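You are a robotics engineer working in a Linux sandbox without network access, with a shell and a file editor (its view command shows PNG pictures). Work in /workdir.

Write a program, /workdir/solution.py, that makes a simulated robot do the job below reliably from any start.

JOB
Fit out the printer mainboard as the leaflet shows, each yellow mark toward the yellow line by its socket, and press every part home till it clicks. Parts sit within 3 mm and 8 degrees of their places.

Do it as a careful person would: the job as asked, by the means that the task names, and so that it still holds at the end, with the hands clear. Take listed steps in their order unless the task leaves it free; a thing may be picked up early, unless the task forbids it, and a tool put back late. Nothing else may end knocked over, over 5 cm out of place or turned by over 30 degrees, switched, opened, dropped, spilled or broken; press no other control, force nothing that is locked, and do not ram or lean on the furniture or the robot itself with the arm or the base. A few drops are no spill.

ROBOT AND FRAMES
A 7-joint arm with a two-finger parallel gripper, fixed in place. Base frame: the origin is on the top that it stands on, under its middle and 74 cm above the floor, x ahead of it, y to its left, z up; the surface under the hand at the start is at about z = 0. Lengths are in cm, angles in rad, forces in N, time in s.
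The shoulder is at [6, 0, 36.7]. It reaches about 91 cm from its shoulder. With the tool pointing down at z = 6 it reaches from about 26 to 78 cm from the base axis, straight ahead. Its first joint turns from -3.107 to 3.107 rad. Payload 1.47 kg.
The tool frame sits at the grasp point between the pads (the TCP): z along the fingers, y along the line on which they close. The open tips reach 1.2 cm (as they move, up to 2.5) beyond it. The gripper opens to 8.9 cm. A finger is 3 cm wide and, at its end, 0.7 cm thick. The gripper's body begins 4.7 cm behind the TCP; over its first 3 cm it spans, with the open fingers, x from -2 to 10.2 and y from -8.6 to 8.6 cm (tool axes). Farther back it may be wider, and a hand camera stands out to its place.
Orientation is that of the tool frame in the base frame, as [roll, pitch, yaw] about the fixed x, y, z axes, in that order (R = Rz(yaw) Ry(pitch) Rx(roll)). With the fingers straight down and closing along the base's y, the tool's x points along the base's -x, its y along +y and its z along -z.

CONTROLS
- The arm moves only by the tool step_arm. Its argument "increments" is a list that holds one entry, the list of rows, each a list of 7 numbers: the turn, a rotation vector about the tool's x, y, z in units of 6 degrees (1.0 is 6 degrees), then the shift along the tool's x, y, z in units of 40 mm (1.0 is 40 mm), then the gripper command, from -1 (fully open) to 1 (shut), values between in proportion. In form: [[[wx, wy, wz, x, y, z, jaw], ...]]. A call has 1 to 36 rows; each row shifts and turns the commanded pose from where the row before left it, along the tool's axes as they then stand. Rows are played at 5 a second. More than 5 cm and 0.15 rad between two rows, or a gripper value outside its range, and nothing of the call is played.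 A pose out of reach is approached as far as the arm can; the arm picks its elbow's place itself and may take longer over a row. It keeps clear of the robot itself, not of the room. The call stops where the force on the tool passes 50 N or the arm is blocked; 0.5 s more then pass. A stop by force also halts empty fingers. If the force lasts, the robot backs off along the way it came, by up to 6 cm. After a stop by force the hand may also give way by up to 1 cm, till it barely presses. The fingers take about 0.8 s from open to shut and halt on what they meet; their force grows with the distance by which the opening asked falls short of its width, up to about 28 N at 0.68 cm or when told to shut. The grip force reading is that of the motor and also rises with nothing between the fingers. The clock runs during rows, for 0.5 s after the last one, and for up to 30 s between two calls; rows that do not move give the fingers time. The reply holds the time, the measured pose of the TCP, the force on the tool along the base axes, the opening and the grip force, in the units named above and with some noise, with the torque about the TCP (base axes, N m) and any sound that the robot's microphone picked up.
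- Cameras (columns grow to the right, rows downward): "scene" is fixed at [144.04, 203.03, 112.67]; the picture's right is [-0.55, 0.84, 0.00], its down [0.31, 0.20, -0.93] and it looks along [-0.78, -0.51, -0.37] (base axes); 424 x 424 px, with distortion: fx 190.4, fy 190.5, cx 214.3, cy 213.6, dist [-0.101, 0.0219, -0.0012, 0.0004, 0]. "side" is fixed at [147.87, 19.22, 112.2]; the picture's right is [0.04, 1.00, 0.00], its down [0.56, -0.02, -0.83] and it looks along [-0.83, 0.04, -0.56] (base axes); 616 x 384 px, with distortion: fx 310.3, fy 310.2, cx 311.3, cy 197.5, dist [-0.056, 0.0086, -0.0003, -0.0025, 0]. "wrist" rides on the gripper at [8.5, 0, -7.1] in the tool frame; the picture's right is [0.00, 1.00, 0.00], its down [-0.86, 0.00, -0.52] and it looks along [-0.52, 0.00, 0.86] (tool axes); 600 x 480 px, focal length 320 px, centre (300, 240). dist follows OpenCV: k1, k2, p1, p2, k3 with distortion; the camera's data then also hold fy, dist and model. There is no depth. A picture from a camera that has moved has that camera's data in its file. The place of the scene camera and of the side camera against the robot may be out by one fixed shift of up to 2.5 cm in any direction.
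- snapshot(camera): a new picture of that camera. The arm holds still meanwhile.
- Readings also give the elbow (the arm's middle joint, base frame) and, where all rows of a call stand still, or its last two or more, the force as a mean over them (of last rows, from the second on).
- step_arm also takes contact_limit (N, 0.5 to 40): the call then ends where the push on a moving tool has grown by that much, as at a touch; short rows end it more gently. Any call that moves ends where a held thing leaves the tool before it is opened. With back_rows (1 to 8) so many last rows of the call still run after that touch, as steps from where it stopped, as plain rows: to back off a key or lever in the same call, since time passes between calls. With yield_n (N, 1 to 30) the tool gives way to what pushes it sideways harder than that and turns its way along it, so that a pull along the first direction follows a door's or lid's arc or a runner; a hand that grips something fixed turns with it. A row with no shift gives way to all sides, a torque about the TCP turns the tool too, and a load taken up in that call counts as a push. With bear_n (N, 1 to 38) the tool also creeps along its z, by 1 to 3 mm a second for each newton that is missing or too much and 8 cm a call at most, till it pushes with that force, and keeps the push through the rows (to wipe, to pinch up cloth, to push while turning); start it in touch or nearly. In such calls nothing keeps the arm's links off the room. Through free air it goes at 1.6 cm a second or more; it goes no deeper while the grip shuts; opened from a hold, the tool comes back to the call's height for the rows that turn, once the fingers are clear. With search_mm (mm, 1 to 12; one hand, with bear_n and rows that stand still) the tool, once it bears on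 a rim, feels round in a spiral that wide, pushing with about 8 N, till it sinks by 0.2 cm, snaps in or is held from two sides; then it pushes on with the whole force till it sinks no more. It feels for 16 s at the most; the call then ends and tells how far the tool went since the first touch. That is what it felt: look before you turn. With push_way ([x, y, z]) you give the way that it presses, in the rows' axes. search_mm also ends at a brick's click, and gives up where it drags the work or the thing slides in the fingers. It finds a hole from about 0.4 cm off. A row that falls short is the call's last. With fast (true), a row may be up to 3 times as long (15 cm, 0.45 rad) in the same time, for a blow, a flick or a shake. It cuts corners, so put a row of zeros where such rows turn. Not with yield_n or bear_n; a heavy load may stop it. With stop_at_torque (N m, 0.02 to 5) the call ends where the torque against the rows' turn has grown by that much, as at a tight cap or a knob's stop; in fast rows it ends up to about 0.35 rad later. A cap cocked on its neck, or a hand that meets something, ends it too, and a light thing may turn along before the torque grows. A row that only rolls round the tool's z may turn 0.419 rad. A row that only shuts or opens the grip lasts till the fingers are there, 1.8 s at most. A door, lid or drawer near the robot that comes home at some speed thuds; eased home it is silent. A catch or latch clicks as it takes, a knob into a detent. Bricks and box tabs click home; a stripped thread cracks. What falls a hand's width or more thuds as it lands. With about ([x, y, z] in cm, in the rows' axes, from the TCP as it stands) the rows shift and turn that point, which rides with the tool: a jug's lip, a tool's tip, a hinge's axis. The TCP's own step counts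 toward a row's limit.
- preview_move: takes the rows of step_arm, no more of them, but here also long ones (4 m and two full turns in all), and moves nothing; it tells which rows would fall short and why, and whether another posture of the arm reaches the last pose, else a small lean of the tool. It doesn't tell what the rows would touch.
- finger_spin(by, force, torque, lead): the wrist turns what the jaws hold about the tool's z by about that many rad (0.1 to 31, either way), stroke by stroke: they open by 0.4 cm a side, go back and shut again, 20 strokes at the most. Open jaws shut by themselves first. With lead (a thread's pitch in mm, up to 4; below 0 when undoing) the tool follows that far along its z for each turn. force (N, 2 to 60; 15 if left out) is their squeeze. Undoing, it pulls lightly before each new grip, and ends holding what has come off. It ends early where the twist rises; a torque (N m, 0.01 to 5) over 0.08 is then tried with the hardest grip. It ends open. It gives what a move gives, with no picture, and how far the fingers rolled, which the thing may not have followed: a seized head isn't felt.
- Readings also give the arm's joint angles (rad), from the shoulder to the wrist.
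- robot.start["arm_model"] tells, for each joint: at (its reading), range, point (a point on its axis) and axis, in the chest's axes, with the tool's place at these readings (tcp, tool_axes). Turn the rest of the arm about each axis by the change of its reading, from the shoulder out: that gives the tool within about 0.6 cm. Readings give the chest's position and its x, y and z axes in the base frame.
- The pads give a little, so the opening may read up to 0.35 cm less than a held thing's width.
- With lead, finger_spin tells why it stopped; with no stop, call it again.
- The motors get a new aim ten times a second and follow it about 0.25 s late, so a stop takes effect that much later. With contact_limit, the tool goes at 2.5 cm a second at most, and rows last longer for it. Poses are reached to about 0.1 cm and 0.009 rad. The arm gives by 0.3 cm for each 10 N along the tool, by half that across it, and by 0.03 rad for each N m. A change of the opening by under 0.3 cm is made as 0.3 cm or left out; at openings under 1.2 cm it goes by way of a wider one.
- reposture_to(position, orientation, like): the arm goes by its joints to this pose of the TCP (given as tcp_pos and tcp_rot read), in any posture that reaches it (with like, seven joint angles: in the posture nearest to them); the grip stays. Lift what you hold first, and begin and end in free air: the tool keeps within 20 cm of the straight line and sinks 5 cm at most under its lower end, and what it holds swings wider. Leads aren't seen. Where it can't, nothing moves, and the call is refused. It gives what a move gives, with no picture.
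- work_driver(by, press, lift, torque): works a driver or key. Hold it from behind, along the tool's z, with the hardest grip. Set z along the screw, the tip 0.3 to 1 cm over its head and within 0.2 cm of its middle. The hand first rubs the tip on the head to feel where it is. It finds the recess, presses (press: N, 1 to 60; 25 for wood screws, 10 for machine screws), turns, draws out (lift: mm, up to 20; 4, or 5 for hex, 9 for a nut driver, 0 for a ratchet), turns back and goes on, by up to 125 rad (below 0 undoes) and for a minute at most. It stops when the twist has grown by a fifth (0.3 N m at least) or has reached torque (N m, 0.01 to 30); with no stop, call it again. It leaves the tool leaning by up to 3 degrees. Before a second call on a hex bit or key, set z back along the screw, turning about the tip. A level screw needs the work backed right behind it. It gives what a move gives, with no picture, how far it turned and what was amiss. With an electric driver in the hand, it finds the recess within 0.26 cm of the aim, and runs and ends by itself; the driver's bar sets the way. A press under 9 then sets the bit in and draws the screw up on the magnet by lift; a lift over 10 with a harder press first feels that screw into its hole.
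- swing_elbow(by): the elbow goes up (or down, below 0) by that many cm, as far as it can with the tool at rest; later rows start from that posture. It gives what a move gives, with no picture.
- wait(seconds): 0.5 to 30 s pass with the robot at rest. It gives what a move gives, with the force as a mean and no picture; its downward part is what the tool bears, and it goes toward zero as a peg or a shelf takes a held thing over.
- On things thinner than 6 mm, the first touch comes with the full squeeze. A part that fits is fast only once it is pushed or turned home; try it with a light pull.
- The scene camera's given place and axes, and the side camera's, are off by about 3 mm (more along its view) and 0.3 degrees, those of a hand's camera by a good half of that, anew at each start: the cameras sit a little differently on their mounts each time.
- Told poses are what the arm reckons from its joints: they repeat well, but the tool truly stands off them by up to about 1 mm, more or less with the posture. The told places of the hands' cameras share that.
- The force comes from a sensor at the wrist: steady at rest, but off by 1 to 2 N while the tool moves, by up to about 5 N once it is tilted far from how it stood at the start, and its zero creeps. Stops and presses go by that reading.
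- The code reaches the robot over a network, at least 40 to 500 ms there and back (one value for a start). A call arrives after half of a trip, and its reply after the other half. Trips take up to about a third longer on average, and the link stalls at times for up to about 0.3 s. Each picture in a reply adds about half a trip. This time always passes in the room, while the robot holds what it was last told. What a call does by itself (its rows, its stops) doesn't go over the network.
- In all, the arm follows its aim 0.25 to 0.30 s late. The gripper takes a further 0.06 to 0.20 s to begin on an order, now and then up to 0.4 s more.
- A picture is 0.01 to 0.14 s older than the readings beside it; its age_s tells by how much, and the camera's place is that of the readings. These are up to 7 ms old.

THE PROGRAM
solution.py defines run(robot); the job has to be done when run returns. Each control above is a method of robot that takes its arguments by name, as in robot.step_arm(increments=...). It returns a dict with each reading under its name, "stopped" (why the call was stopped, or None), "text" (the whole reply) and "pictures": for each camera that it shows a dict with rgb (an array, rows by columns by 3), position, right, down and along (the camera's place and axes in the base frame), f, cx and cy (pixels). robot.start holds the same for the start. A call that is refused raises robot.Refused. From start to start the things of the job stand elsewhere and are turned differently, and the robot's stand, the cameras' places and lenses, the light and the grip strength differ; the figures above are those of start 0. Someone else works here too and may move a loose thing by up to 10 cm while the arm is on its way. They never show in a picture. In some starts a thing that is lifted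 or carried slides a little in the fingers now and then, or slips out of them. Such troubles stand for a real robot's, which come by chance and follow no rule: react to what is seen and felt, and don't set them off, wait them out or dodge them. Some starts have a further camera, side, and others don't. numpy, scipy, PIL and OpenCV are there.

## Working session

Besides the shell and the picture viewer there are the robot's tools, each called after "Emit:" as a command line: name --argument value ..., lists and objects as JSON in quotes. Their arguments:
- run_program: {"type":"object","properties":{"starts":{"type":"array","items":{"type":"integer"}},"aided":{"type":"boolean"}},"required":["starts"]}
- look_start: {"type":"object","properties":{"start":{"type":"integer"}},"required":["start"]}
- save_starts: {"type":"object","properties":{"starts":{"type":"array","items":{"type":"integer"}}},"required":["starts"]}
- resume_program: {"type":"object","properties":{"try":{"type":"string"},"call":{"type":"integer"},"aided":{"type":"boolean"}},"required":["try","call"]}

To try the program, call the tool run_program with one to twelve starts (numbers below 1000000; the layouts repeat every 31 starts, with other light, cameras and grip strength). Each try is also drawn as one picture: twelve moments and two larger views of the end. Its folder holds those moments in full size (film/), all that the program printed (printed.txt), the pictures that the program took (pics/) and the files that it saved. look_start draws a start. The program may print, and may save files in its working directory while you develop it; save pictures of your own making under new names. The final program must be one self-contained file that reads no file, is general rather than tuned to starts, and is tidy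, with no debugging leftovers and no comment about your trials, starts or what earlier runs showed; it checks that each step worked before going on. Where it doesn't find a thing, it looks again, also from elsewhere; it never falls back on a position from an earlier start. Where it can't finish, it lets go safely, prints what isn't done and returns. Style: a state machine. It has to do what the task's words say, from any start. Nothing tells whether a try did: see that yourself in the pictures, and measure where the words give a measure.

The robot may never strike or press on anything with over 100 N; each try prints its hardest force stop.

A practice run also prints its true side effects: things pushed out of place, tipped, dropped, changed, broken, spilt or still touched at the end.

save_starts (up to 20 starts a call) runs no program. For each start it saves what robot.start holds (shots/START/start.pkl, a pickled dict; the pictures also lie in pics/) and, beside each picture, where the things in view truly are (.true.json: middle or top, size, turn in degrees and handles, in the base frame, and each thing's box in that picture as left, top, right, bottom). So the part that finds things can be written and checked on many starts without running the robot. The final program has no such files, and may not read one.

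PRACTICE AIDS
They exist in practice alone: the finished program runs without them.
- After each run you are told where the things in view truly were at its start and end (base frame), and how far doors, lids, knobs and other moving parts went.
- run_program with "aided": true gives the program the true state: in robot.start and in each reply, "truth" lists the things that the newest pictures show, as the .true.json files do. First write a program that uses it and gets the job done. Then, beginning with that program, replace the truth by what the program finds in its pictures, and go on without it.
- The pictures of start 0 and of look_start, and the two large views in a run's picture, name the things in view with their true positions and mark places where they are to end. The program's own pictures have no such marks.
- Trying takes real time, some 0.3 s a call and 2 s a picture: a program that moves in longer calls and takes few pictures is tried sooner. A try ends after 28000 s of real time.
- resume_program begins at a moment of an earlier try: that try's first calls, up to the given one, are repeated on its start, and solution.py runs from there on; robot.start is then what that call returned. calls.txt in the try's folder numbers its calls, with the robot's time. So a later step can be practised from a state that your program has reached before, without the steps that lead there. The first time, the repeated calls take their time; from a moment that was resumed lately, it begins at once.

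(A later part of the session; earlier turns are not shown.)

```bash
cd /workdir && cat src/d_arm.py src/e_plan.py
```

```text
# ---------------------------------------------------------------- the arm

class Blocked(Exception):
    """The arm did not get to where it was sent."""


class Slipped(Exception):
    """The held part has left the fingers."""


class KitMoved(Exception):
    """The kit is no longer where it was last seen."""


def pointing_down(position, yaw):
    """The tool pointing straight down, with its x axis, the camera's side, at that yaw."""
    return level(*position, yaw) @ pose(turn=(np.pi, 0, 0))


class Kinematics:
    """The arm's chain of joints."""

    SPARE = np.array([0.1, 0.1, 0.1, 0.04, 0.1, 0.1, 0.12])

    def __init__(self, start):
        model = start["arm_model"]
        chest = pose(start["chest position"], np.transpose(start["chest axes"]))
        self.zero, self.limits = np.array(model["at"]), np.array(model["range"])
        self.pivots, self.axes = apply(chest, model["point"]), unit(model["axis"] @ chest[:3, :3].T)
        self.tool = chest @ pose(model["tcp"], Rotation.from_matrix(np.transpose(model["tool_axes"])).as_matrix())
        self.shoulder = self.pivots[1]

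    def azimuth(self, point):
        return np.arctan2(point[1] - self.shoulder[1], point[0] - self.shoulder[0])

    def inward(self, point):
        return unit((self.shoulder - point) * (1, 1, 0))

    def forward(self, joints):
        """The tool's pose, and the joints' pivots and axes."""
        T, pivots, axes = np.eye(4), [], []
        turns = Rotation.from_rotvec(self.axes * (joints - self.zero)[:, None]).as_matrix()
        for pivot, axis, R in zip(self.pivots, self.axes, turns):
            pivots.append(apply(T, pivot))
            axes.append(T[:3, :3] @ axis)
            T = T @ pose(pivot - R @ pivot, R)
        return T @ self.tool, np.array(pivots), np.array(axes)

    def posture(self, target, near=None):
        """Joint angles, elbow up or near those given, that reach a pose with room to spare; else None."""
        bearing = self.azimuth(apply(target, (0, 0, -20)))
        roll = wrap(bearing - np.arctan2(target[0, 1], -target[1, 1]))
        joints = np.array([bearing, 0, 0, 2.0, 0, 1.14, roll] if near is None else near)
        ease = np.array([1, 1, 0.3, 1, 1, 1, 1])
        for _ in range(40):
            tool, pivots, axes = self.forward(joints)
            error = np.r_[(target[:3, 3] - tool[:3, 3]) / 30, twist(target @ inverse(tool))[3:]]
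            slopes = np.vstack([np.cross(axes, tool[:3, 3] - pivots).T / 30, axes.T])
            if np.linalg.norm(error) < 1e-3:
                joints[6] = wrap(joints[6])
                roomy = ((self.limits[:, 0] + self.SPARE < joints) & (joints < self.limits[:, 1] - self.SPARE)).all()
                return joints if roomy and np.linalg.svd(slopes)[1][-1] > 0.07 else None
            slopes *= ease
            step = ease * (slopes.T @ np.linalg.solve(slopes @ slopes.T + 2e-3 * np.eye(6), error))
            joints += step / max(1, np.abs(step).max() / 0.3)
        return None

    def underside(self, joints):
        """Points under and beside the forearm and the wrist."""
        pivots = self.forward(joints)[1]
        spine = np.vstack([np.linspace(pivots[3], pivots[5], 6), pivots[6]])
        ring = [(4.5 * np.cos(a), 4.5 * np.sin(a), -4) for a in circle(8)] + [(0, 0, -6)]
        return (spine[:, None] + ring).reshape(-1, 3)


class Arm:
    """Moves the robot and keeps its readings. aim is the commanded pose, tool the measured one."""

    def __init__(self, robot):
        self.robot = robot
        self.jaw, self.held_width, self.clicked = -1.0, None, False
        self.read(robot.start)
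        self.aim = self.tool

    def read(self, reply):
        self.tool = pose(reply["tcp_pos"], Rotation.from_euler("xyz", reply["tcp_rot"]).as_matrix())
        self.joints, self.force = np.array(reply["joint angles"]), np.array(reply["contact_force"])
        self.opening = reply["opening"]
        self.clicked |= "snap" in str(reply.get("heard"))

    def call(self, control, target, pressing=False, **arguments):
        """Runs a control that leads to target; tells whether it ran to its end."""
        try:
            reply = control(**arguments)
        except self.robot.Refused as refusal:
            raise Blocked(str(refusal)) from refusal
        self.read(reply)
        lag = twist(inverse(target) @ self.tool)
        if reply["stopped"] or any("out of reach" in name for name in reply):
            self.aim = self.tool
        elif pressing:
            self.aim = target
        else:
            share = 1 if np.linalg.norm(lag[:3]) > 0.25 else 0.3
            self.aim = target @ pose(share * lag[:3], share * lag[3:])
        if self.held_width and (self.opening < 0.6 * self.held_width or "left" in str(reply["stopped"])):
            self.held_width = None
            raise Slipped
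        return not reply["stopped"] and (pressing or np.linalg.norm(lag[:3]) < 0.6)

    def glide(self, *targets, stride=3.0, **options):
        """Goes through poses on straight lines, stride cm a row; tells whether it got there."""
        rows, reached = [], [self.aim]
        for target in targets:
            start = reached[-1]
            shift, turn = np.split(twist(inverse(start) @ target), 2)
            count = int(max(np.linalg.norm(shift) / stride, np.linalg.norm(turn) / 0.14)) + 1
            for share in np.arange(1, count + 1) / count:
                reached.append(start @ pose(share * shift, share * turn))
                step = twist(inverse(reached[-2]) @ reached[-1])
                rows.append([*(step[3:] / np.radians(6)).tolist(), *(step[:3] / 4).tolist(), self.jaw])
        if len(rows) > 36:
            return (self.call(self.robot.step_arm, reached[36], increments=[rows[:36]], **options)
                    and self.glide(*reached[37:], stride=stride, **options))
        return self.call(self.robot.step_arm, reached[-1], increments=[rows], **options)

    def go(self, *targets, **options):
        if not self.glide(*targets, **options):
            raise Blocked("a move fell short")

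    def swing(self, target, joints):
        """Goes to a pose by the joints."""
        angles = Rotation.from_matrix(target[:3, :3]).as_euler("xyz")
        if not self.call(self.robot.reposture_to, target, position=target[:3, 3].tolist(),
                         orientation=angles.tolist(), like=joints.tolist()):
            raise Blocked("a swing fell short")

    def set_opening(self, opening, wait=True):
        self.jaw, self.held_width = float(np.clip(1 - opening / 4.44, -1, 1)), None
        if wait:
            self.call(self.robot.step_arm, self.aim, pressing=True, increments=[[[0.0] * 6 + [self.jaw]]])


# ---------------------------------------------------------------- planning a grasp

class Terrain:
    """How high things stand at each spot of the table."""

    CELL, CORNER, SIZE = 0.1, np.array([-30, -90]), (1900, 1400)
    LEAFLET_SPACE = Shape([box("table", 0, 28 + 0.36 * z, 66, 30 - 0.72 * z, 0, z + 2) for z in range(0, 27, 2)])
    ROBOT_STAND = Shape([box("black", 0, 4, 27, 34, 0, 10), box("steel", 6, 0, 11, 11, 0, 44),
                         box("black", -10, 17, 8, 8, 0, 120)])

    def __init__(self, scene, kit):
        scene = scene + [(self.LEAFLET_SPACE, kit), (self.ROBOT_STAND, np.eye(4))]
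        self.fine = np.zeros(self.SIZE, np.float32)
        for corners in sorted(np.vstack([apply(T, shape.corners) for shape, T in scene]), key=lambda c: c[:, 2].max()):
            hull = cv2.convexHull(((corners[:, :2] - self.CORNER) / self.CELL * 16).astype(np.int32))
            cv2.fillConvexPoly(self.fine, hull, corners[:, 2].max(), shift=4)
        self.coarse = cv2.dilate(self.fine, np.ones((21, 21)))

    def height(self, points, coarse=False):
        x, y = np.moveaxis(np.rint((points[..., :2] - self.CORNER) / self.CELL).astype(int), -1, 0)
        return (self.coarse if coarse else self.fine)[y.clip(0, self.SIZE[0] - 1), x.clip(0, self.SIZE[1] - 1)]

    def clearance(self, points, coarse=False):
        """The least height of a set of points over what lies under them."""
        return (points[..., 2] - self.height(points, coarse)).min(-1)


# A finger's outside: across it, out from its pad and back from its tip. Then the hand behind it.
FINGER = np.vstack([grid(np.linspace(-1.5, 1.5, 9), (0, 0.37, 0.75), [0]),
                    grid((-1.5, 1.5), (0, 0.45, 0.9), (-0.35, -0.7, -1.1)),
                    grid((-1.5, 1.5), (0, 0.6, 1.15), (-1.6, -2.2, -3)),
                    grid(np.linspace(-1, 1, 5), [1.15], [-1.6])])
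KNUCKLE = np.vstack([grid((-1, 1), [1], [-4]), grid((-1, 1), [3], [-5.5])])
HAND = np.vstack([grid(np.arange(-2, 10.1, 2), np.arange(-4, 4.1, 2), [-4.7]),
                  grid((-2, 0, 2), (-7, -6, 6, 7), [-4.7]),
                  grid((-4, 4), (-4, -2, 0, 2, 4), (-7.7, -10, -12, -15))])


def both_fingers(points, openings):
    """Points of a finger for both sides in the tool frame, at one opening or several."""
    openings = np.asarray(openings, float)
    shift = np.stack([0 * openings, openings / 2, fingertip(openings)], -1)
    points = points + shift[..., None, :]
    return np.concatenate([points, points * (1, -1, 1)], -2)


# The tool's attitudes in a part's frame: closing along one of its axes, leaning about that axis.
ATTITUDES = np.array([
    (pose(turn=closing) @ pose(turn=(np.pi, 0, 0)) @ pose(turn=(0, lean, 0)))[:3, :3]
    for closing in [(0, 0, yaw) for yaw in circle(4)] + [(side * np.pi / 2, 0, 0) for side in SIDES]
    for lean in circle(48)])


@lru_cache(None)
def holds(kind, attitude):
    """The ways to hold a part in one attitude: TCP positions along the tool's axes, widths, costs."""
    R = ATTITUDES[attitude]
    points, normals, paints, areas = kind.shape.surface
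    (x, y, z), facing = (points @ R).T, normals @ R[:, 1]
    areas = areas * (paints != PAINT["gold"])
    middle = np.multiply(kind.crown, (1, 1, 0.5)) @ R[:, 0]
    tips = np.arange(z.min() + 0.2, z.max() + 0.3, 0.06)[:, None]
    found = []
    for aside in np.arange(-2, 2.1, 0.2):
        off = np.abs(x - middle - aside)
        between, touched = (off < 1.6) & (z < tips + 0.06), (off < 1.5) & (z < tips)
        faces = [np.where(between, side * y, -9).max(1, keepdims=True) for side in SIDES]
        area = np.min([(touched & (side * facing > 0.95) & (side * y > face - 0.07)) @ areas
                       for side, face in zip(SIDES, faces)], 0)
        width = (faces[0] + faces[1]).clip(0, 7)
        cost = 0.6 / np.sqrt(area + 1e-6) + 0.15 * abs(aside) + 0.05 * (tips.max() - tips[:, 0])
        found.append(np.column_stack([middle + aside + 0 * tips, (faces[0] - faces[1]) / 2,
                                      tips - fingertip(width), width, cost])[area > 0.1])
    found = np.vstack(found)
    return found[:, :3], found[:, 3], found[:, 4]


@dataclass
class Goal:
    """A pose to bring a part to, in the kit's frame."""
    place: np.ndarray
    what: str               # "socket", "foam" or "flat"
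    cost: float = 0.0


@dataclass
class Move:
    """One grasp that takes a part to a goal."""
    goal: Goal
    spin: np.ndarray        # which of its like-looking turns the part is taken to have
    grasp: np.ndarray       # the tool in the part's frame
    width: float
    gaps: tuple             # how much wider the fingers open to take it and to let it go
    fall: float             # how far over the goal it has to be let go
    cost: float


class Planner:
    """Finds a grasp that the arm reaches, and that has room, both at a part and at its goal."""

    LEAST_ROOM = {"socket": 0.2, "foam": -0.2, "flat": -0.5}

    def __init__(self, kinematics, terrain, kit, kind, shunned):
        self.kinematics, self.terrain, self.kit, self.kind = kinematics, terrain, kit, kind
        self.shunned = shunned
        self.strains, self.ratings = {}, {}

    def strain(self, tool):
        """How awkward a tool pose, and the way down to it, is for the arm; inf if out of reach."""
        key = (*tool[:3, 3].round(0), *tool[:3, :3].round(2).flat)
        if key not in self.strains:
            self.strains[key] = np.inf
            low = self.kinematics.posture(tool)
            high = None if low is None else self.kinematics.posture(raised(tool, 8))
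            if (high is not None and np.abs(high - low).max() < 1
                    and self.terrain.clearance(self.kinematics.underside(low)) > 1):
                self.strains[key] = 0.02 * low[6] ** 2 + 0.05 * low[4] ** 2 + 0.3 * low[2] ** 2
        return self.strains[key] + sum(0.5 for other in self.shunned if distance(tool, other) < 2
                                       and np.abs(tool[:3, :3] - other[:3, :3]).max() < 0.1)

    def room(self, frame, positions, openings):
        """The hand's clearance for several holds of a part; frame has the tool's axes."""
        fingers = apply(frame, positions[:, None] + both_fingers(FINGER, openings))
        bulk = np.concatenate([positions[:, None] + both_fingers(KNUCKLE, openings), positions[:, None] + HAND], 1)
        return np.minimum(self.terrain.clearance(fingers), self.terrain.clearance(apply(frame, bulk), True) - 0.6)

    def rate(self, place, attitude, least):
        """For each hold of a part at a place: its cost, the fingers' gap and the hand's clearance."""
        key = place.tobytes(), attitude, least
        if key not in self.ratings:
            frame = self.kit @ place @ pose(turn=ATTITUDES[attitude])
            strain = self.strain(frame @ pose(self.kind.shape.centre @ ATTITUDES[attitude] - 2.3 * UP))
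            self.ratings[key] = None
            if strain < np.inf:
                positions, widths, _ = holds(self.kind, attitude)
                shut, narrow, wide = (self.room(frame, positions, widths + gap) for gap in (0, 0.7, 1.2))
                room = np.minimum(shut, narrow)
                if (room > least).any():
                    costs = np.where(room > least, strain + 0.2 * (wide <= least) + (0.2 - room).clip(0), np.inf)
                    self.ratings[key] = costs, np.where(wide > least, 1.0, 0.6), room
        return self.ratings[key]

    def plan(self, place, goals):
        """The cheapest move of a part from its place on the kit to one of the goals, or None."""
        options, best = [], None
        for spin, goal in product([level(0, 0, 0, yaw) for yaw in circle(self.kind.turns)], goals):
            rises = np.array([T[2, :3] @ ATTITUDES for T in (place @ spin, goal.place)])
            leans = np.arccos(-rises[..., 2].clip(-1, 1))
            costs = goal.cost + (leans ** 2 + 0.3 * leans + rises[..., 1] ** 2).sum(0)
            suits = ((leans < 1.1) & (rises[..., 0] > -0.62) & (np.abs(rises[..., 1]) < 0.7)).all(0)
            suits &= (leans[1] < 0.42) | (goal.what != "socket")
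            suits[48:] &= self.kind.turns <= 2
            options += [(costs[attitude], spin, goal, attitude) for attitude in np.flatnonzero(suits)]
        for cost, spin, goal, attitude in sorted(options, key=lambda option: option[0]):
            if best and cost + 0.5 > best.cost:
                break
            take = self.rate(place @ spin, attitude, 0.04)
            put = take and self.rate(goal.place, attitude, self.LEAST_ROOM[goal.what])
            if not put:
                continue
            positions, widths, costs = holds(self.kind, attitude)
            falls = (0.05 - put[2]).clip(0)
            costs = costs + cost + take[0] + put[0] + falls
            k = costs.argmin()
            if costs[k] < (best.cost if best else np.inf):
                grasp = pose(turn=ATTITUDES[attitude]) @ pose(positions[k])
                best = Move(goal, spin, grasp, widths[k], (take[1][k], put[1][k]), falls[k], costs[k])
        return best

    def flat_goals(self, place, attitudes):
        """Poses on the clearest spots of the wood, or where the part lies, if that is clear."""
        spots = np.vstack([place[:3, 3], grid(np.arange(-28.0, 29), np.arange(-7.0, 7), [0])])
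        radii = np.arange(0, 5.1, 0.25)
        rings = np.array([[(r * np.cos(a), r * np.sin(a), 0) for a in circle(24)] for r in radii])
        heights = self.terrain.height(apply(self.kit, spots[:, None, None] + rings))
        even = (np.abs(heights - heights[:, :1]) < 0.15).all(2)
        clear = radii[even.cumprod(1).sum(1) - 1]
        goals, chosen = [], []
        for k in np.argsort(-clear, kind="stable"):
            if clear[k] < self.kind.shape.radius + 0.5 or len(chosen) == 3:
                break
            if all(np.linalg.norm(spots[k] - other) > 6 for other in chosen):
                chosen.append(spots[k])
                floor = WOOD_TOP if heights[k, 0, 0] > 0.7 else 0.0
                for yaw, attitude in product(circle(12), attitudes):
                    T = level(*spots[k, :2], 0, yaw) @ attitude @ pose(-self.kind.shape.centre)
                    T = raised(T, floor - apply(T, self.kind.shape.surface[0])[:, 2].min())
                    goals.append(Goal(T, "flat", 0.1 * (5 - clear[k]) + 0.005 * distance(T, place)))
        return goals

    def next_move(self, part):
        """Straight to the socket if it can be done; else stands the part up, or lays it out for that."""
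        spins = [level(0, 0, 0, yaw) for yaw in circle(self.kind.turns)]
        move = self.plan(part.place, [Goal(part.socket @ spin, "socket") for spin in spins])
        if move:
            return move
        if self.kind.stands:
            standing = self.flat_goals(part.place, [np.eye(4)])
        else:
            standing = [Goal(foam @ level(0, 0, 0, yaw), "foam") for foam in part.foams for yaw in circle(2)]
        move = self.plan(part.place, standing)
        if move:
            return move
        lying = self.flat_goals(part.place, LYING[:1] if self.kind.turns > 2 else LYING)
        for _ in range(8):
            move = self.plan(part.place, lying)
            if not move or self.plan(move.goal.place, standing):
                return move
            lying = [goal for goal in lying if goal is not move.goal]
        return None
```

```bash
cd /workdir && cat src/f_job.py
```

```text
# ---------------------------------------------------------------- the job

@dataclass(eq=False)
class Part:
    """One part to be fitted. Its poses are in the kit's frame."""
    kind: Kind
    socket: np.ndarray
    place: np.ndarray = None                        # where it was last seen, or left
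    foams: list = field(default_factory=list)       # pads that it can be stood in
    home: bool = False


class Job:
    """The state machine. Each state is a method that returns the next state, or None at the end."""

    TRAVEL_HEIGHT = 13.0    # of the TCP
    PICKS = 10              # per part
    FEELS = [(0, 0), (0, 0), (0.14, 0), (-0.14, 0), (0, 0.12), (0, -0.12), (0.28, 0), (-0.28, 0),
             (0.14, 0.14), (-0.14, -0.14), (0.14, -0.14), (-0.14, 0.14)]

    def __init__(self, robot):
        self.robot, self.arm, self.kinematics = robot, Arm(robot), Kinematics(robot.start)
        self.parts = [Part(kind, level(x, y, kind.seat)) for kind in KINDS for x, y in kind.sockets]
        self.kit, self.foams = None, []
        self.mount, self.gains = np.eye(4), np.ones(3)
        self.part = self.move = self.held = None
        self.picks = self.setbacks = self.reviews = 0
        self.shunned = []

    def run(self):
        state = self.seek_kit
        while state:
            try:
                state = state()
            except Slipped:
                state = self.after_slip
            except (Blocked, KitMoved) as setback:
                self.setbacks += 1
                if self.setbacks > 25:
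                    break
                state = self.seek_kit if isinstance(setback, KitMoved) else self.after_block
        self.finish()

    # ------------------------------------------------------------ what is known

    def scene(self, without=None):
        things = self.foams + [(part.kind.shape, part.place) for part in self.parts
                               if part is not without and part.place is not None]
        return [(KIT, self.kit)] + [(shape, self.kit @ place) for shape, place in things]

    def planner(self):
        terrain = Terrain(self.scene(self.part), self.kit)
        return Planner(self.kinematics, terrain, self.kit, self.part.kind, self.shunned)

    def note_place(self, T):
        """Notes where the present part is; a round one is given its handiest turn."""
        place = inverse(self.kit) @ T
        if self.part.kind.turns > 2:
            centre, z = apply(place, self.part.kind.shape.centre), place[:3, 2]
            z = UP * np.sign(z[2]) if abs(z[2]) > 0.985 else unit(z * (1, 1, abs(z[2]) > 0.15))
            x = np.array([1.0, 0, 0]) if abs(z[2]) == 1 else unit(np.cross(UP, z))
            place = pose(centre, np.column_stack([x, np.cross(z, x), z])) @ pose(-self.part.kind.shape.centre)
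        self.part.place = place

    # ------------------------------------------------------------ moving and looking

    def clear(self, terrain, joints):
        tool = self.kinematics.forward(joints)[0]
        points = apply(tool, np.vstack([HAND, grid((-2, 2), (-2, 2), [4.5])]))
        return terrain.clearance(np.vstack([points, self.kinematics.underside(joints)])) > 0.5

    def rise(self, height):
        if self.arm.tool[2, 3] < height - 0.5:
            self.arm.glide(raised(self.arm.aim, height - self.arm.aim[2, 3]))

    def travel(self, target):
        """Goes up, swings over to above the target, high enough to clear everything, and comes down."""
        terrain = Terrain(self.scene(), self.kit)
        for height in self.TRAVEL_HEIGHT + np.array([0, 4, 9, 16, 24]):
            ends = [raised(T, max(0, height - T[2, 3])) for T in (self.arm.tool, target)]
            start, end = (self.kinematics.posture(T, seed) for T, seed in zip(ends, (self.arm.joints, None)))
            start = self.arm.joints if start is None else start
            if end is not None and all(self.clear(terrain, joints) for joints in np.linspace(start, end, 14)[2:-1]):
                self.rise(height)
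                self.arm.swing(ends[1], end)
                if distance(ends[1], target) > 0.1:
                    self.arm.go(target)
                return
        raise Blocked("no clear way")

    def viewpoint(self, point, yaw, span, slant):
        """A tool pose from which the camera sees a point from span away, leaning if it has to."""
        terrain = Terrain(self.scene(), self.kit)
        upright = pointing_down((0, 0, 0), yaw) @ pose((span * np.sin(slant) - 8.5, 0, 7.1 - span * np.cos(slant)))
        for lean in (0, 0.15, -0.15, 0.3, -0.3, 0.5, -0.5, 0.7):
            target = pose(point, lean * np.cross(UP, self.kinematics.inward(point))) @ upright
            joints = self.kinematics.posture(target)
            if joints is not None and self.clear(terrain, joints):
                return target
        return None

    def snapshot(self):
        picture = self.robot.snapshot(camera="wrist")["pictures"]["wrist"]
        view = View(picture, self.mount, (hand_shape(self.arm.opening), self.arm.tool))
        view.rgb *= self.gains
        return view

    def look(self):
        """Takes a picture, and brings the kit's pose up to date with it."""
        view = self.snapshot()
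        view.balance(self.scene(self.part))
        view.expect(self.scene(self.part)[1:])
        guess = level(*self.kit[:2, 3], 0, heading(self.kit))
        if len(view.outline(KIT, guess)[0]) > 25:
            kit, edges = fit(KIT, guess, [view], (0.2, 0.2, 0.04, 0.001, 0.001, 0.01), (14, 8, 4, 2))
            if edges < 0.45:
                raise KitMoved
            self.kit = kit
        view.expect(self.scene(self.part))
        return view

    def look_around(self, point, count, span, slant, first=0.0):
        """Views of a point from that many sides."""
        yaws = self.kinematics.azimuth(point) + first + circle(count) - circle(count).mean()
        views = []
        for yaw in yaws[::1 if self.arm.joints[6] > 0 else -1]:
            target = self.viewpoint(point, yaw, span, slant)
            if target is not None:
                self.travel(target)
                views.append(self.look())
        return views

    def sight_held(self, view, touching):
        """Measures how the part lies in the fingers; its height is known if it touches the socket."""
        kind, tool = self.part.kind, self.arm.tool
        guess = tool @ self.held
        closing = np.abs(self.held[1, :3]) > 0.7
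        play = np.r_[np.where(closing, 0.02, 0.1), np.where(closing, 0.03, 0.003)]
        if touching:
            guess[2, 3], play[2] = (self.kit @ self.move.goal.place)[2, 3] + kind.stroke, 0.02
        seen = sight(kind.shape, guess, [view], play, (8, 5, 3, 2))
        if seen.edges < 0.75:
            slid = search(kind.shape, [guess] * 6, [view], (0.25, 0, 0.25), (0, 0.12, 0), tool[:3, :3], 2)
            seen = max([seen] + [sight(kind.shape, T, [view], play) for T in slid], key=lambda s: s.edges)
        if seen.edges > 0.5:
            self.held = inverse(tool) @ seen.place

    def push(self, target, stroke, most, doubt=np.inf):
        """Pushes down to a tool pose step by step, with a force of up to most.

        Returns how far short it ends, or None if it has not sunk by the time the force is doubt.
        """
        arm = self.arm
        arm.go(raised(target, stroke + 0.45))
        arm.go(raised(target, stroke + 0.2))
        zero, inward = arm.force, self.kinematics.inward(target[:3, 3])
        aside, force, met = np.zeros(3), np.zeros(3), None
        for depth in np.arange(stroke - 0.1, -2.2, -0.2):
            # The arm flexes outward under load, so its aim has to move inward.
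            aside += 0.008 * force * (1, 1, 0)
            if not arm.glide(pose(aside + 0.014 * max(force[2], 0) * inward + depth * UP) @ target, pressing=True):
                break
            force, short = arm.force - zero, arm.tool[2, 3] - target[2, 3]
            if met is None and force[2] > 2.5:
                met = short
            if arm.clicked or short < -0.3:
                break
            if force[2] > doubt and met - short < 0.07 and short > stroke - 0.3:
                return None
            if force[2] > most:
                break
        return arm.tool[2, 3] - target[2, 3]

    # ------------------------------------------------------------ states

    def seek_kit(self):
        """Looks down from high up, in one direction after another, till the kit is seen."""
        self.rise(42)
        for yaw, reach in ((-0.5, 52), (0.4, 52), (1.0, 52), (-1.1, 52), (-0.4, 40), (0.6, 40), (0.0, 60)):
            target = pose(self.kinematics.shoulder * (1, 1, 0)) @ level(0, 0, 0, yaw) @ pointing_down((reach, 0, 42), 0)
            self.arm.swing(target, self.kinematics.posture(target))
            view = self.snapshot()
            gains = view.greying()
            view.rgb *= gains
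            seen = find_kit(view)
            if seen and seen.edges > 0.65:
                self.kit, self.gains = level(*seen.place[:2, 3], 0, heading(seen.place)), self.gains * gains
                if self.arm.held_width:
                    return self.carry
                return self.locate if self.part else self.calibrate
        return None

    def calibrate(self):
        """Finds how the camera sits on the hand, from views of the mainboard all round."""
        middle, views = apply(self.kit, (0, 0, BOARD_TOP)), []
        for turn in (-2.3, -0.8, 0.8, 2.3):
            target = self.viewpoint(middle, self.kinematics.azimuth(middle) + turn, 19, 0.33)
            if target is not None:
                self.travel(target)
                views.append(self.snapshot())
                views[-1].balance(self.scene())
                views[-1].expect(self.scene()[1:])
        kit, edges = fit(KIT, self.kit, views, (1, 1, 0.03, 0.001, 0.001, 0.05), (20, 14, 9, 6, 4, 3, 2),
                         mount_play=(0.2, 0.2, 0.3, 0.004, 0.004, 0.004))
        if edges < 0.65:
            raise KitMoved
        self.kit, self.mount = kit, inverse(views[0].told) @ views[0].camera
        return self.next_part if self.foams else self.survey

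    def survey(self):
        """Finds the parts that stand in foam pads on both sides of the mainboard."""
        views = [view for side in SIDES
                 for view in self.look_around(apply(self.kit, (side * 21.5, 1.5, FOAM_TOP)), 3, 27, 0.27)]
        for kind in sorted((kind for kind in KINDS if kind.foam), key=lambda kind: -kind.shape.radius):
            for view in views:
                view.expect(self.scene())
            for part, T in zip([part for part in self.parts if part.kind is kind], find_packed(kind, views)):
                part.place = inverse(self.kit) @ T
                part.foams = [part.place]
                self.foams.append((foam_shape(kind), part.place))
        return self.next_part

    def next_part(self):
        self.part = next((part for part in self.parts if not part.home), None)
        self.picks = 0
        if not self.part:
            return self.review
        packed = self.part.foams and self.part.place is self.part.foams[0]
        return self.approach if packed else self.locate

    def locate(self):
        """Searches for the part, first where it was last, and measures its pose from three sides."""
        part, shape = self.part, self.part.kind.shape
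        self.arm.set_opening(7, wait=False)
        stations = [(x, y, 1) for y in (-10, 4, -24) for x in (22, 0, -22)] + [(40, -4, 0), (-40, -4, 0)]
        if part.place is not None:
            stations = [part.place[:3, 3]] * 2 + sorted(stations, key=lambda s: distance(pose(s), part.place))
        for count, station in enumerate(stations * 2):
            views = self.look_around(apply(self.kit, station), 1, 32, 0.27, first=(0, 1.6, -1.6)[count % 3])
            spots = [spot for view in views for spot in view.spots(part.kind.paint, 0.7, 0.3, 3 * shape.radius ** 2)]
            for point in merged(spots)[:5]:
                x, y, _ = apply(inverse(self.kit), point)
                if abs(x) > 50 or not -35 < y < 15 or not find_loose(shape, point, views).sure:
                    continue
                seen = find_loose(shape, point, self.look_around(point, 3, 19, 0.45) or views)
                if seen.sure:
                    self.note_place(seen.place)
                    return self.press if self.in_socket(part, 0.25, part.kind.stroke - 0.03) else self.approach
        return None

    def in_socket(self, part, lean, height):
        x, y, z = part.place[:3, 3] - part.socket[:3, 3]
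        turned = abs(wrap(heading(part.place) * part.kind.turns)) / part.kind.turns
        return np.hypot(x, y) < 0.2 and z < height and tilt(part.place) < lean and turned < 0.14

    def approach(self):
        """Plans a grasp, goes above it and, where the camera sees the part from there, checks it."""
        part = self.part
        self.picks += 1
        self.move = self.planner().next_move(part) if self.picks <= self.PICKS else None
        if not self.move:
            return self.locate if self.picks < self.PICKS else None
        grasp = self.kit @ part.place @ self.move.spin @ self.move.grasp
        self.travel(raised(grasp, self.TRAVEL_HEIGHT - grasp[2, 3]))
        self.arm.set_opening(self.move.width + self.move.gaps[0])
        if tilt(grasp) > 2.85 and tilt(part.place) < 0.1:
            view = self.look()
            seen = sight(part.kind.shape, self.kit @ part.place, [view], (0.2, 0.2, 0.01, 0.004, 0.004, 0.03))
            if seen.edges < 0.5:
                return self.locate
            self.note_place(seen.place)
        return self.grip

    def grip(self):
        arm, move = self.arm, self.move
        place = self.kit @ self.part.place @ move.spin
        grasp = place @ move.grasp
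        way = unit(UP - grasp[2, 1] * grasp[:3, 1])
        arm.go(pose(2.5 * way) @ grasp)
        if arm.glide(pose(0.4 * way) @ grasp, stride=0.5, contact_limit=6):
            arm.glide(grasp)
            arm.set_opening(0)
            if abs(arm.opening - move.width) < 0.25:
                arm.held_width = arm.opening
                x, _, z = (inverse(arm.tool) @ grasp)[:3, 3]
                self.held = pose((x, 0, z)) @ inverse(move.grasp)
                return self.carry
            arm.set_opening(arm.opening + move.gaps[0])
        self.shunned.append(grasp)
        return self.locate

    def carry(self):
        """Lifts the part and brings it over its goal."""
        arm = self.arm
        target = self.kit @ self.move.goal.place @ inverse(self.held)
        corners = self.part.kind.shape.corners
        start, end = (raised(T, max(0, 6 - apply(T @ self.held, corners)[..., 2].min())) for T in (arm.aim, target))
        arm.go(raised(arm.aim, 0.4), raised(arm.aim, 1), start, stride=2)
        joints = self.kinematics.posture(end)
        if joints is None or min(tilt(start), tilt(end)) < 2.7 or start[2, 3] > 20:
            self.travel(end)
            return self.align
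        # Turn the way round that keeps the last joint within its range.
        turn = joints[0] - joints[6] - self.kinematics.azimuth(start[:3, 3]) + arm.joints[6]
        turn += wrap(heading(end) - heading(start) - turn)
        rest = twist(inverse(level(0, 0, 0, turn) @ start) @ end)[3:]
        count = int(max(distance(start, end) / 2.8, (abs(turn) + np.linalg.norm(rest)) / 0.13)) + 1
        arm.go(*[pose(start[:3, 3] + share * (end - start)[:3, 3], share * turn * UP)
                 @ pose(turn=start[:3, :3]) @ pose(turn=share * rest) for share in np.arange(1, count + 1) / count])
        return self.align

    def align(self):
        if self.move.goal.what == "flat":
            return self.set_down
        self.sight_held(self.look(), touching=False)
        return self.insert

    def set_down(self):
        target = raised(self.kit @ self.move.goal.place @ inverse(self.held), self.move.fall)
        self.arm.go(raised(target, 0.8))
        self.arm.glide(raised(target, -0.1), stride=0.12, contact_limit=3)
        return self.let_go

    def insert(self):
        """Pushes the part in; where its pins stand on the rim, it looks again and feels around."""
        arm, goal, stroke = self.arm, self.move.goal, self.part.kind.stroke
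        arm.clicked = False
        for count, (x, y) in enumerate(self.FEELS):
            target = self.kit @ goal.place @ inverse(self.held)
            target[:3, 3] += x * np.cross(target[:3, 1], -UP) + y * target[:3, 1]
            forces = (28, 14) if goal.what == "socket" else (2.5, 2.5)
            if self.push(target, stroke, *forces) is not None:
                break
            if count % 4 == 0:
                self.sight_held(self.look(), touching=True)
            arm.go(raised(arm.tool, 0.3))
        return self.let_go

    def let_go(self):
        arm = self.arm
        arm.glide(arm.tool, pressing=True)
        self.part.place = inverse(self.kit) @ arm.tool @ self.held
        arm.set_opening(arm.opening + self.move.gaps[1])
        arm.glide(raised(arm.aim, 1), raised(arm.aim, 2), raised(arm.aim, max(3, self.TRAVEL_HEIGHT - arm.aim[2, 3])))
        return self.check if self.move.goal.what == "socket" else self.locate

    def check(self):
        """Looks whether the part is in its socket. It is home once it has clicked, too."""
        part, view = self.part, self.look()
        seen = max((sight(part.kind.shape, self.kit @ raised(part.socket, height), [view],
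                          (0.04, 0.04, 0.2, 0.03, 0.03, 0.03), (4, 3, 2)) for height in (0, 0.4)),
                   key=lambda sighting: sighting.edges)
        self.note_place(seen.place)
        if seen.edges < 0.55 or not self.in_socket(part, 0.2, part.kind.stroke):
            return self.locate
        part.home = self.arm.clicked and self.in_socket(part, 0.12, 0.2)
        return self.next_part if part.home else self.press

    def press(self):
        """Presses on the part with the shut fingertips."""
        arm, part, planner = self.arm, self.part, self.planner()
        self.picks += 1
        if self.picks > self.PICKS:
            return None
        crown = apply(self.kit @ part.socket, part.kind.crown) + fingertip(0) * UP
        targets = [pointing_down(crown, heading(self.kit) + yaw) for yaw in circle(4)]
        target = min(targets, key=lambda T: planner.strain(T) - 5 * min(planner.room(T, np.zeros((1, 3)), [0])[0], 0.3))
        self.travel(raised(target, 3))
        arm.set_opening(0)
        arm.clicked = False
        # A part that the full force leaves all the way down has clicked before.
        arm.clicked = self.push(target, part.kind.stroke, 38) < 0.2 or arm.clicked
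        arm.go(raised(arm.tool, 0.5), raised(arm.tool, self.TRAVEL_HEIGHT - arm.tool[2, 3]))
        return self.check

    def after_slip(self):
        self.part.place = inverse(self.kit) @ level(*self.arm.tool[:2, 3], BOARD_TOP)
        self.arm.set_opening(self.move.width + self.move.gaps[1])
        return self.locate

    def after_block(self):
        if self.arm.held_width:
            return self.carry
        if self.part and self.move and self.part.place is not None:
            self.shunned.append(self.kit @ self.part.place @ self.move.spin @ self.move.grasp)
        return self.locate if self.part else self.seek_kit

    def review(self):
        """Looks over the whole board once more."""
        views = self.look_around(apply(self.kit, (0, 0, SEAT)), 2, 24, 0.27)
        for part in self.parts:
            for view in views:
                view.expect(self.scene(part))
            seen = sight(part.kind.shape, self.kit @ part.socket, views, (0.1, 0.1, 0.2, 0.05, 0.05, 0.05), (4, 3, 2))
            part.place = inverse(self.kit) @ seen.place
            part.home = seen.edges > 0.5 and self.in_socket(part, 0.12, 0.2)
        self.reviews += 1
        return None if self.reviews > 2 or all(part.home for part in self.parts) else self.next_part

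    def finish(self):
        """Sets down what is still held, takes the hand clear and reports."""
        try:
            if self.arm.held_width:
                self.arm.glide(raised(self.arm.aim, -self.arm.aim[2, 3]), stride=0.4, contact_limit=3)
                self.arm.set_opening(self.arm.opening + 1)
            self.rise(22)
        except (Blocked, Slipped):
            print("The hand could not be taken clear.")
        missing = [part.kind.name for part in self.parts if not part.home]
        print("Not done: " + ", ".join(missing) if missing else "All parts are pressed home.")


def run(robot):
    Job(robot).run()
```

```bash
cd /workdir && cat dev/h_log.py dev/lib.py dev/sum.py dev/seg.py dev/build.py; ls runs; ls runs/010_start59 | head -20
```

```text
# ======== dev harness
import pickle,time,traceback,sys,os
LOG=None; JOB=None; NS=[0]
def log(*a): print(*a,file=LOG,flush=True)
def f2(v): return '['+' '.join('%.2f'%x for x in np.ravel(v))+']'
class Spy:
    def __init__(s,r): s.r=r; s.start=r.start; s.Refused=r.Refused; s.last=r.start; s.n=0
    def __getattr__(s,name):
        def call(**kw):
            s.n+=1
            try: d=getattr(s.r,name)(**kw)
            except s.r.Refused as e: log('   REFUSED',name,e); raise
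            if name=='snapshot':
                J=JOB; NS[0]+=1
                e=dict(pictures=d['pictures'],truth=d.get('truth'),state={k:v for k,v in s.last.items() if k not in('pictures','truth')},kit=J.kit,mount=J.mount,gains=J.gains,held=J.held,part=J.parts.index(J.part) if J.part else None,places=[p.place for p in J.parts],foams=[p.foams for p in J.parts],goal=J.move and (J.move.goal.place,J.move.goal.what),st=J.st)
                pickle.dump(e,open(f's{NS[0]:03}_{J.st}.pkl','wb')); log(f'   #{s.n} snap',NS[0]); s.truth=d.get('truth')
            elif 'tcp_pos' in d:
                s.last=d; p=d['tcp_pos'] if JOB.kit is None else apply(inverse(JOB.kit),d['tcp_pos'])
                log(f'   #{s.n}',name[:4],'t%.0f'%d['clock'],f2(p),'F',d['contact_force'],'o',d['opening'],'j',' '.join('%.1f'%x for x in d['joint angles']),d['stopped'] or '',{k:v for k,v in d.items() if k not in s.start and not k.startswith(('joints allow','stops so','mean force'))} or '')
            return d
        return call
def _wrap():
    g=globals()
    names=list(Job.__dict__); names=names[names.index('seek_kit'):]
    for n in names:
        if n=='in_socket' or not callable(getattr(Job,n)) or n.startswith('_'): continue
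        def w(self,*a,_f=getattr(Job,n),_n=n):
            self.st=_n; log('>',_n,self.part and (self.parts.index(self.part),self.part.kind.name),'cpu%.0f'%time.process_time())
            try: r=_f(self,*a)
            except (Blocked,Slipped,KitMoved) as e: log('!!',repr(e)); raise
            if _n=='calibrate': log('  mount',twist(self.mount).round(4),'gains',f2(self.gains))
            if _n=='survey': log('  missing',[p.kind.name for p in self.parts if p.place is None])
            return r
        setattr(Job,n,w)
    def sg(shape,guess,views,*a,_f=sight):
        s=_f(shape,guess,views,*a)
        if sys._getframe(1).f_code.co_qualname.startswith('Job'): log('  sight e%.2f c%.2f g%.1f'%(s.edges,s.colours,s.gain),'d',f2(twist(inverse(guess)@s.place)),'at',f2(twist(inverse(JOB.kit)@s.place)))
        return s
    g['sight']=sg
    def fl(shape,point,views,_f=find_loose):
        s=_f(shape,point,views); log('  loose n%d e%.2f c%.2f g%.1f'%(len(views),s.edges,s.colours,s.gain),f2(apply(inverse(JOB.kit)@s.place,shape.centre)),'z',f2((inverse(JOB.kit)@s.place)[:3,2]),'x',f2((inverse(JOB.kit)@s.place)[:3,0])); return s
    g['find_loose']=fl
    def lk(self,_f=Job.look):
        k=self.kit; v=_f(self); log('   kit d',f2(twist(inverse(k)@self.kit)*[1,1,1,57,57,57])); return v
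    Job.look=lk
    def nm(self,part,_f=Planner.next_move):
        m=_f(self,part)
        if m:
            a,b=part.place@m.spin@m.grasp,m.goal.place@m.grasp
            log('  plan',m.goal.what,f2(m.goal.place[:3,3]),'close',m.grasp[:3,1].round().astype(int),'tip',f2(apply(m.grasp,(0,0,fingertip(m.width)))),'lean %.0f %.0f w %.2f'%(*np.degrees(np.arcsin([a[2,0],b[2,0]])),m.width),f2(m.gaps),'fall %.2f cost %.2f'%(m.fall,m.cost))
        else: log('!! no plan')
        return m
    Planner.next_move=nm
    def ps(self,target,*a,_f=Job.push,**k):
        r=_f(self,target,*a,**k); log('  push','RIM' if r is None else '%.2f'%r,'click',self.arm.clicked,'F',f2(self.arm.force),'off',f2((inverse(target)@self.arm.tool)[:3,3])); return r
    Job.push=ps
def hook(job): pass
def run(robot):
    global LOG,JOB
    LOG=open('log.txt','w'); _wrap(); JOB=Job(Spy(robot)); hook(JOB)
    try: JOB.run()
    except Exception: log(traceback.format_exc()); print(traceback.format_exc()[-400:])
import sys,pickle,time,glob,os
_src=''.join(open(f).read() for f in sorted(glob.glob('/workdir/src/[a-y]_*.py')))
open('/tmp/sol.py','w').write(_src); sys.path.insert(0,'/tmp')
from sol import *
import sol
np.set_printoptions(suppress=True,precision=3,linewidth=200)
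NAMES={'plug-in relay':0,'stepper driver':1,'teal radio module':2,'purple processor module':3,'blue fuse':4,'red fuse':5,'menu wheel':6,'screen module':7,'green terminal plug':8}
def tool(s): return pose(s['tcp_pos'],Rotation.from_euler('xyz',s['tcp_rot']).as_matrix())
def load(f,mount=np.eye(4)):
    d=pickle.load(open(f,'rb')); s=d.get('state',d)
    v=View(d['pictures']['wrist'],mount,(hand_shape(s['opening']),tool(s))); v.d=d; v.s=s; v.name=f; return v
RGB=np.array([cv2.cvtColor(np.float32([[[h,(a+b)/2*(p<180),min(1,(c+d)/2)]]]),cv2.COLOR_HSV2RGB)[0,0]*255 for h,p,a,b,c,d in PAINTS.values()])
def draw(v,items,s=2,gamma=1):
    im=cv2.resize((255*(v.rgb[:,:,::-1].clip(0,255)/255)**gamma).astype(np.uint8),None,fx=s,fy=s,interpolation=cv2.INTER_CUBIC)
    for sh,T in items:
        for p in v.project(apply(inverse(v.camera)@T,v.outline(sh,T)[0]))[0]:
            cv2.circle(im,tuple(((p+.5)*s).astype(int).tolist()),1,(255,255,0),-1)
    return im
def crop(v,sh,T,n=200,items=None):
    c,d=v.project(apply(inverse(v.camera)@T,sh.centre)); r=(sh.radius+.5)*v.focal/d; s=n/2/r
    M=np.array([[s,0,n/2-s*c[0]],[0,s,n/2-s*c[1]]])
    im=cv2.warpAffine(v.rgb[:,:,::-1].clip(0,255).astype(np.uint8),M,(n,n),flags=cv2.INTER_CUBIC)
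    for sh,T in items or [(sh,T)]:
        for p in v.project(apply(inverse(v.camera)@T,v.outline(sh,T)[0]))[0]:
            cv2.circle(im,tuple((M@np.r_[p,1]).round().astype(int).tolist()),1,(255,255,0),-1)
    return im
def label(im,t):
    im=np.ascontiguousarray(im); cv2.putText(im,t,(2,12),0,.42,(0,0,0),3); cv2.putText(im,t,(2,12),0,.42,(255,255,255),1); return im
def tile(ims,cols,out='/tmp/m.png'):
    ims=list(ims)
    while len(ims)%cols: ims.append(ims[0]*0)
    cv2.imwrite(out,np.vstack([np.hstack(ims[i:i+cols]) for i in range(0,len(ims),cols)]))
RESTS=[(0,-21.8,8.5,0),(1,16,8.5,0),(1,21.8,8.5,0),(1,27.6,8.5,90),(1,21.8,1.5,-90),(1,27.6,1.5,0),(2,16,1.5,0),(3,-16,5.5,90),(4,-21.8,1.5,90),(5,-21.8,-5.5,0),(7,19,-5.5,0),(8,-27.6,8.5,0),(8,-27.6,1.5,90),(8,-27.6,-5.5,0)]
def true_kit(start):
    import json
    for f in glob.glob(f'/workdir/shots/{start%31}/pics/*.true.json'):
        d=json.load(open(f)); d=d if isinstance(d,list) else d.get('things',d)
        for t in d:
            if t['name']=='screen module': return level(*t['centre'][:2],0,np.radians(t['yaw']))@pose((-19,5.5,0))
            if t['name']=='plug-in relay': return level(*t['centre'][:2],0,np.radians(t['yaw']))@pose((21.8,-8.5,0))
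if os.path.exists('/tmp/m.png'): os.remove('/tmp/m.png')
def reload(f,look=True):
    """a harness snapshot as the job saw it"""
    d=pickle.load(open(f,'rb')); v=load(f,d['mount']); v.rgb*=d['gains']
    kinds=[k for k in KINDS for _ in k.sockets]; v.kind=kinds[d['part']] if d['part'] is not None else None
    def scene(B): return [(KIT,B)]+[(foam_shape(k),B@F[0]) for k,F in zip(kinds,d['foams']) if F]+[(k.shape,B@P) for i,(k,P) in enumerate(zip(kinds,d['places'])) if P is not None and i!=d['part']]
    B=d['kit']; v.balance(scene(B)); v.expect(scene(B)[1:])
    if look: B,v.edges=fit(KIT,level(*B[:2,3],0,heading(B)),[v],(0.2,0.2,0.04,0.001,0.001,0.01),(14,8,4,2))
    v.expect(scene(B)); v.kit=B; v.tool=tool(v.s); return v
import sys,re
# one line per part: states and outcomes
for r in sys.argv[1:]:
    print('==',r); line=''; cur=None; st=''; t=''
    for l in open(r+'/log.txt'):
        m=re.search(r' t(\d+) ',l)
        if m: t=m.group(1)
        if l.startswith('>'):
            st=l.split()[1]; m=re.search(r"\((\d+), '(.{4})",l); n=0
            if m and st not in('next_part',) and m.group(1)!=cur: cur=m.group(1); line+=f'\n {cur}{m.group(2)}@{t}:'
            if st in('locate','press','after_slip','after_block','seek_kit','review','set_down','nudge'): line+=' '+st
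        elif l.startswith('  push'): w=l.split(); line+=' '+w[1]+('*' if w[3]=='True' else '')
        elif l.startswith('  sight') and st=='align' and n==0: w=re.findall(r'-?\d+\.\d+',l); line+=f' h(e{w[0]} {w[3]} {w[4]} {w[5]})'; n+=1
        elif l.startswith('!!'): line+=' '+l.strip()
        elif 'its limit' in l: line+=' FORCE'+re.search(r'at (\d+) N',l).group(1)
        elif l.startswith('Trace'): line+=' CRASH'
    print(re.sub(r'( \S+| !! no plan locate)\1{2,}',lambda m:m.group(1)+'x%d'%(len(m.group(0))//len(m.group(1))),line).replace('0.','.'))
import sys,re
# seg.py run part [from to] : compact log of one part
r,p=sys.argv[1],sys.argv[2]; on=False; out=[]
for l in open(r+'/log.txt'):
    if l.startswith('>'):
        on=f'({p},' in l
        if on: out.append('\n>'+l.split()[1])
        continue
    if not on: continue
    m=re.match(r'\s+#(\d+) (\w+) t(\d+) (\[.*?\]) F (\[.*?\]) o (\S+) j ((?:\S+ ){7})(.*)',l)
    if m:
        st=[o for o in out if o.startswith('\n>')][-1][2:]
        if st in('insert','press','grip','set_down','let_go') or m.group(8).strip(): out.append(f" #{m.group(1)}{m.group(4)}{m.group(5).replace(',','')}"+(f'o{m.group(6)}' if st=='grip' else '')+m.group(8).strip()[:60])
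    elif 'snap' in l: out.append(' '+l.strip().replace(' snap ','s'))
    else: out.append(' |'+l.strip())
s=''.join(out).replace('-0.00','0').replace('0.00','0').replace(' 0.',' .').replace('-0.','-.').replace('[0.','[.').split('\n')
print('\n'.join(s[int(sys.argv[3]):int(sys.argv[4])] if len(sys.argv)>3 else s))
import sys,glob
s=''.join(open(f).read() for f in sorted(glob.glob('/workdir/src/[a-y]_*.py')))
for h in sys.argv[1:]: s+=open(f'/workdir/dev/h_{h}.py').read()
compile(s,'solution.py','exec'); open('/workdir/solution.py','w').write(s); print(len(s.splitlines()),'lines')
003_start5
004_start0
005_start0
006_start7
007_start7
008_start28
008_start3
008_start5
008_start6
008_start8
008_start9
009_start0
009_start2
009_start28
009_start3
009_start4
010_start31
010_start36
010_start59
calls.txt
film
film.png
log.txt
pics
printed.txt
s001_seek_kit.pkl
s002_calibrate.pkl
s003_calibrate.pkl
s004_calibrate.pkl
s005_calibrate.pkl
s006_survey.pkl
s007_survey.pkl
s008_survey.pkl
s009_survey.pkl
s010_survey.pkl
s011_survey.pkl
s012_approach.pkl
s013_align.pkl
s014_check.pkl
```

```bash
cd /workdir && python3 dev/sum.py runs/010_* | cut -c1-260
```

```text
== runs/010_start31
 seek_kit
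 0rela@48: h(e.63 -.04 -.00 -.05) -.14*
 1step@115: h(e.83 .00 .10 -.07) -.02*
 2step@154: h(e.56 .00 -.10 .08) -.17 locate h(e.57 .00 .00 -.01) -.08 locate h(e.62 .00 -.02 .03) -.04 press .47 press .08*
 3step@348: h(e.50 .00 -.02 .03) -.21 press .46 press .09*
 4step@429: h(e.85 .01 -.04 .03) .10*
 5step@463: h(e.94 -.00 -.02 .03) .09*
 6radi@502: h(e.83 .01 -.00 .01) RIM .15 locate h(e.85 -.07 .00 -.08) -.20*
 7proc@601: h(e.63 .02 .00 .03) -.35 press .35 press FORCE306 -.01*
 8blue@680: h(e.43 .00 .02 -.02) .22 press .12 locate set_down locate set_down locate set_down locate h(e.52 -.01 -.00 -.06) .08 locate set_down locate h(e.83 -.00 -.01 -.04) RIMx10 -.35 locate locate set_down locate
== runs/010_start36
 seek_kit
 0rela@48: h(e.52 .03 .00 -.04) -.12*
 1step@112: h(e.86 -.00 .07 .04) .03*
 2step@150: h(e.68 .00 -.02 -.00) .38 press .05* press .03
 3step@236: h(e.50 .00 -.01 .01) .09
 4step@275: h(e.68 .00 .03 -.02) -.34 locate h(e.58 .00 .06 .05) RIMx11 -.07*
 5step@489: h(e.77 .01 .00 -.00) -.00*
 6radi@524: h(e.22 .00 .00 -.00) .40 locate h(e.32 .01 .00 -.00) -.08*
 7proc@624: h(e.42 -.01 .00 .00) -.09*
 8blue@660: h(e.00 .00 .00 -.00) RIM .06 press .27 locate h(e.43 .00 -.02 .02) -.30 press .28 locate h(e.86 .00 -.01 .01) RIMx3 -.21*
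 9red @895: h(e.57 .00x3) .03*
 10menu@926: locate !! Slipped() after_slip locate !! Blocked('it found no way there; nothing moved') after_block !! Blocked('it found no way there; nothing moved') after_block !! Blocked('it found no way there; nothing moved') after_block !! Blocked('it found
== runs/010_start59
 seek_kit
 0rela@41: h(e.61 -.03 .00 -.04) -.02*
 1step@97: h(e.90 .00 .04 -.01) .05*
 2step@126: h(e.78 -.04 -.00 -.02) .02*
 3step@156: h(e.90 -.00 -.01 .02) .12*
 4step@182: h(e.72 -.00 .03 -.01) .10 press .51 press .09*
 5step@240: h(e.60 -.01 -.00 -.01) -.31 press -.31 locate h(e.15 -.01 -.00 -.00) .02 press .56*
 6radi@343: h(e.83 -.04 .00 -.03) .22* press .20 press .24 press .22 press .22 press .24 press .21 press .22 press .21 press .22 press
```

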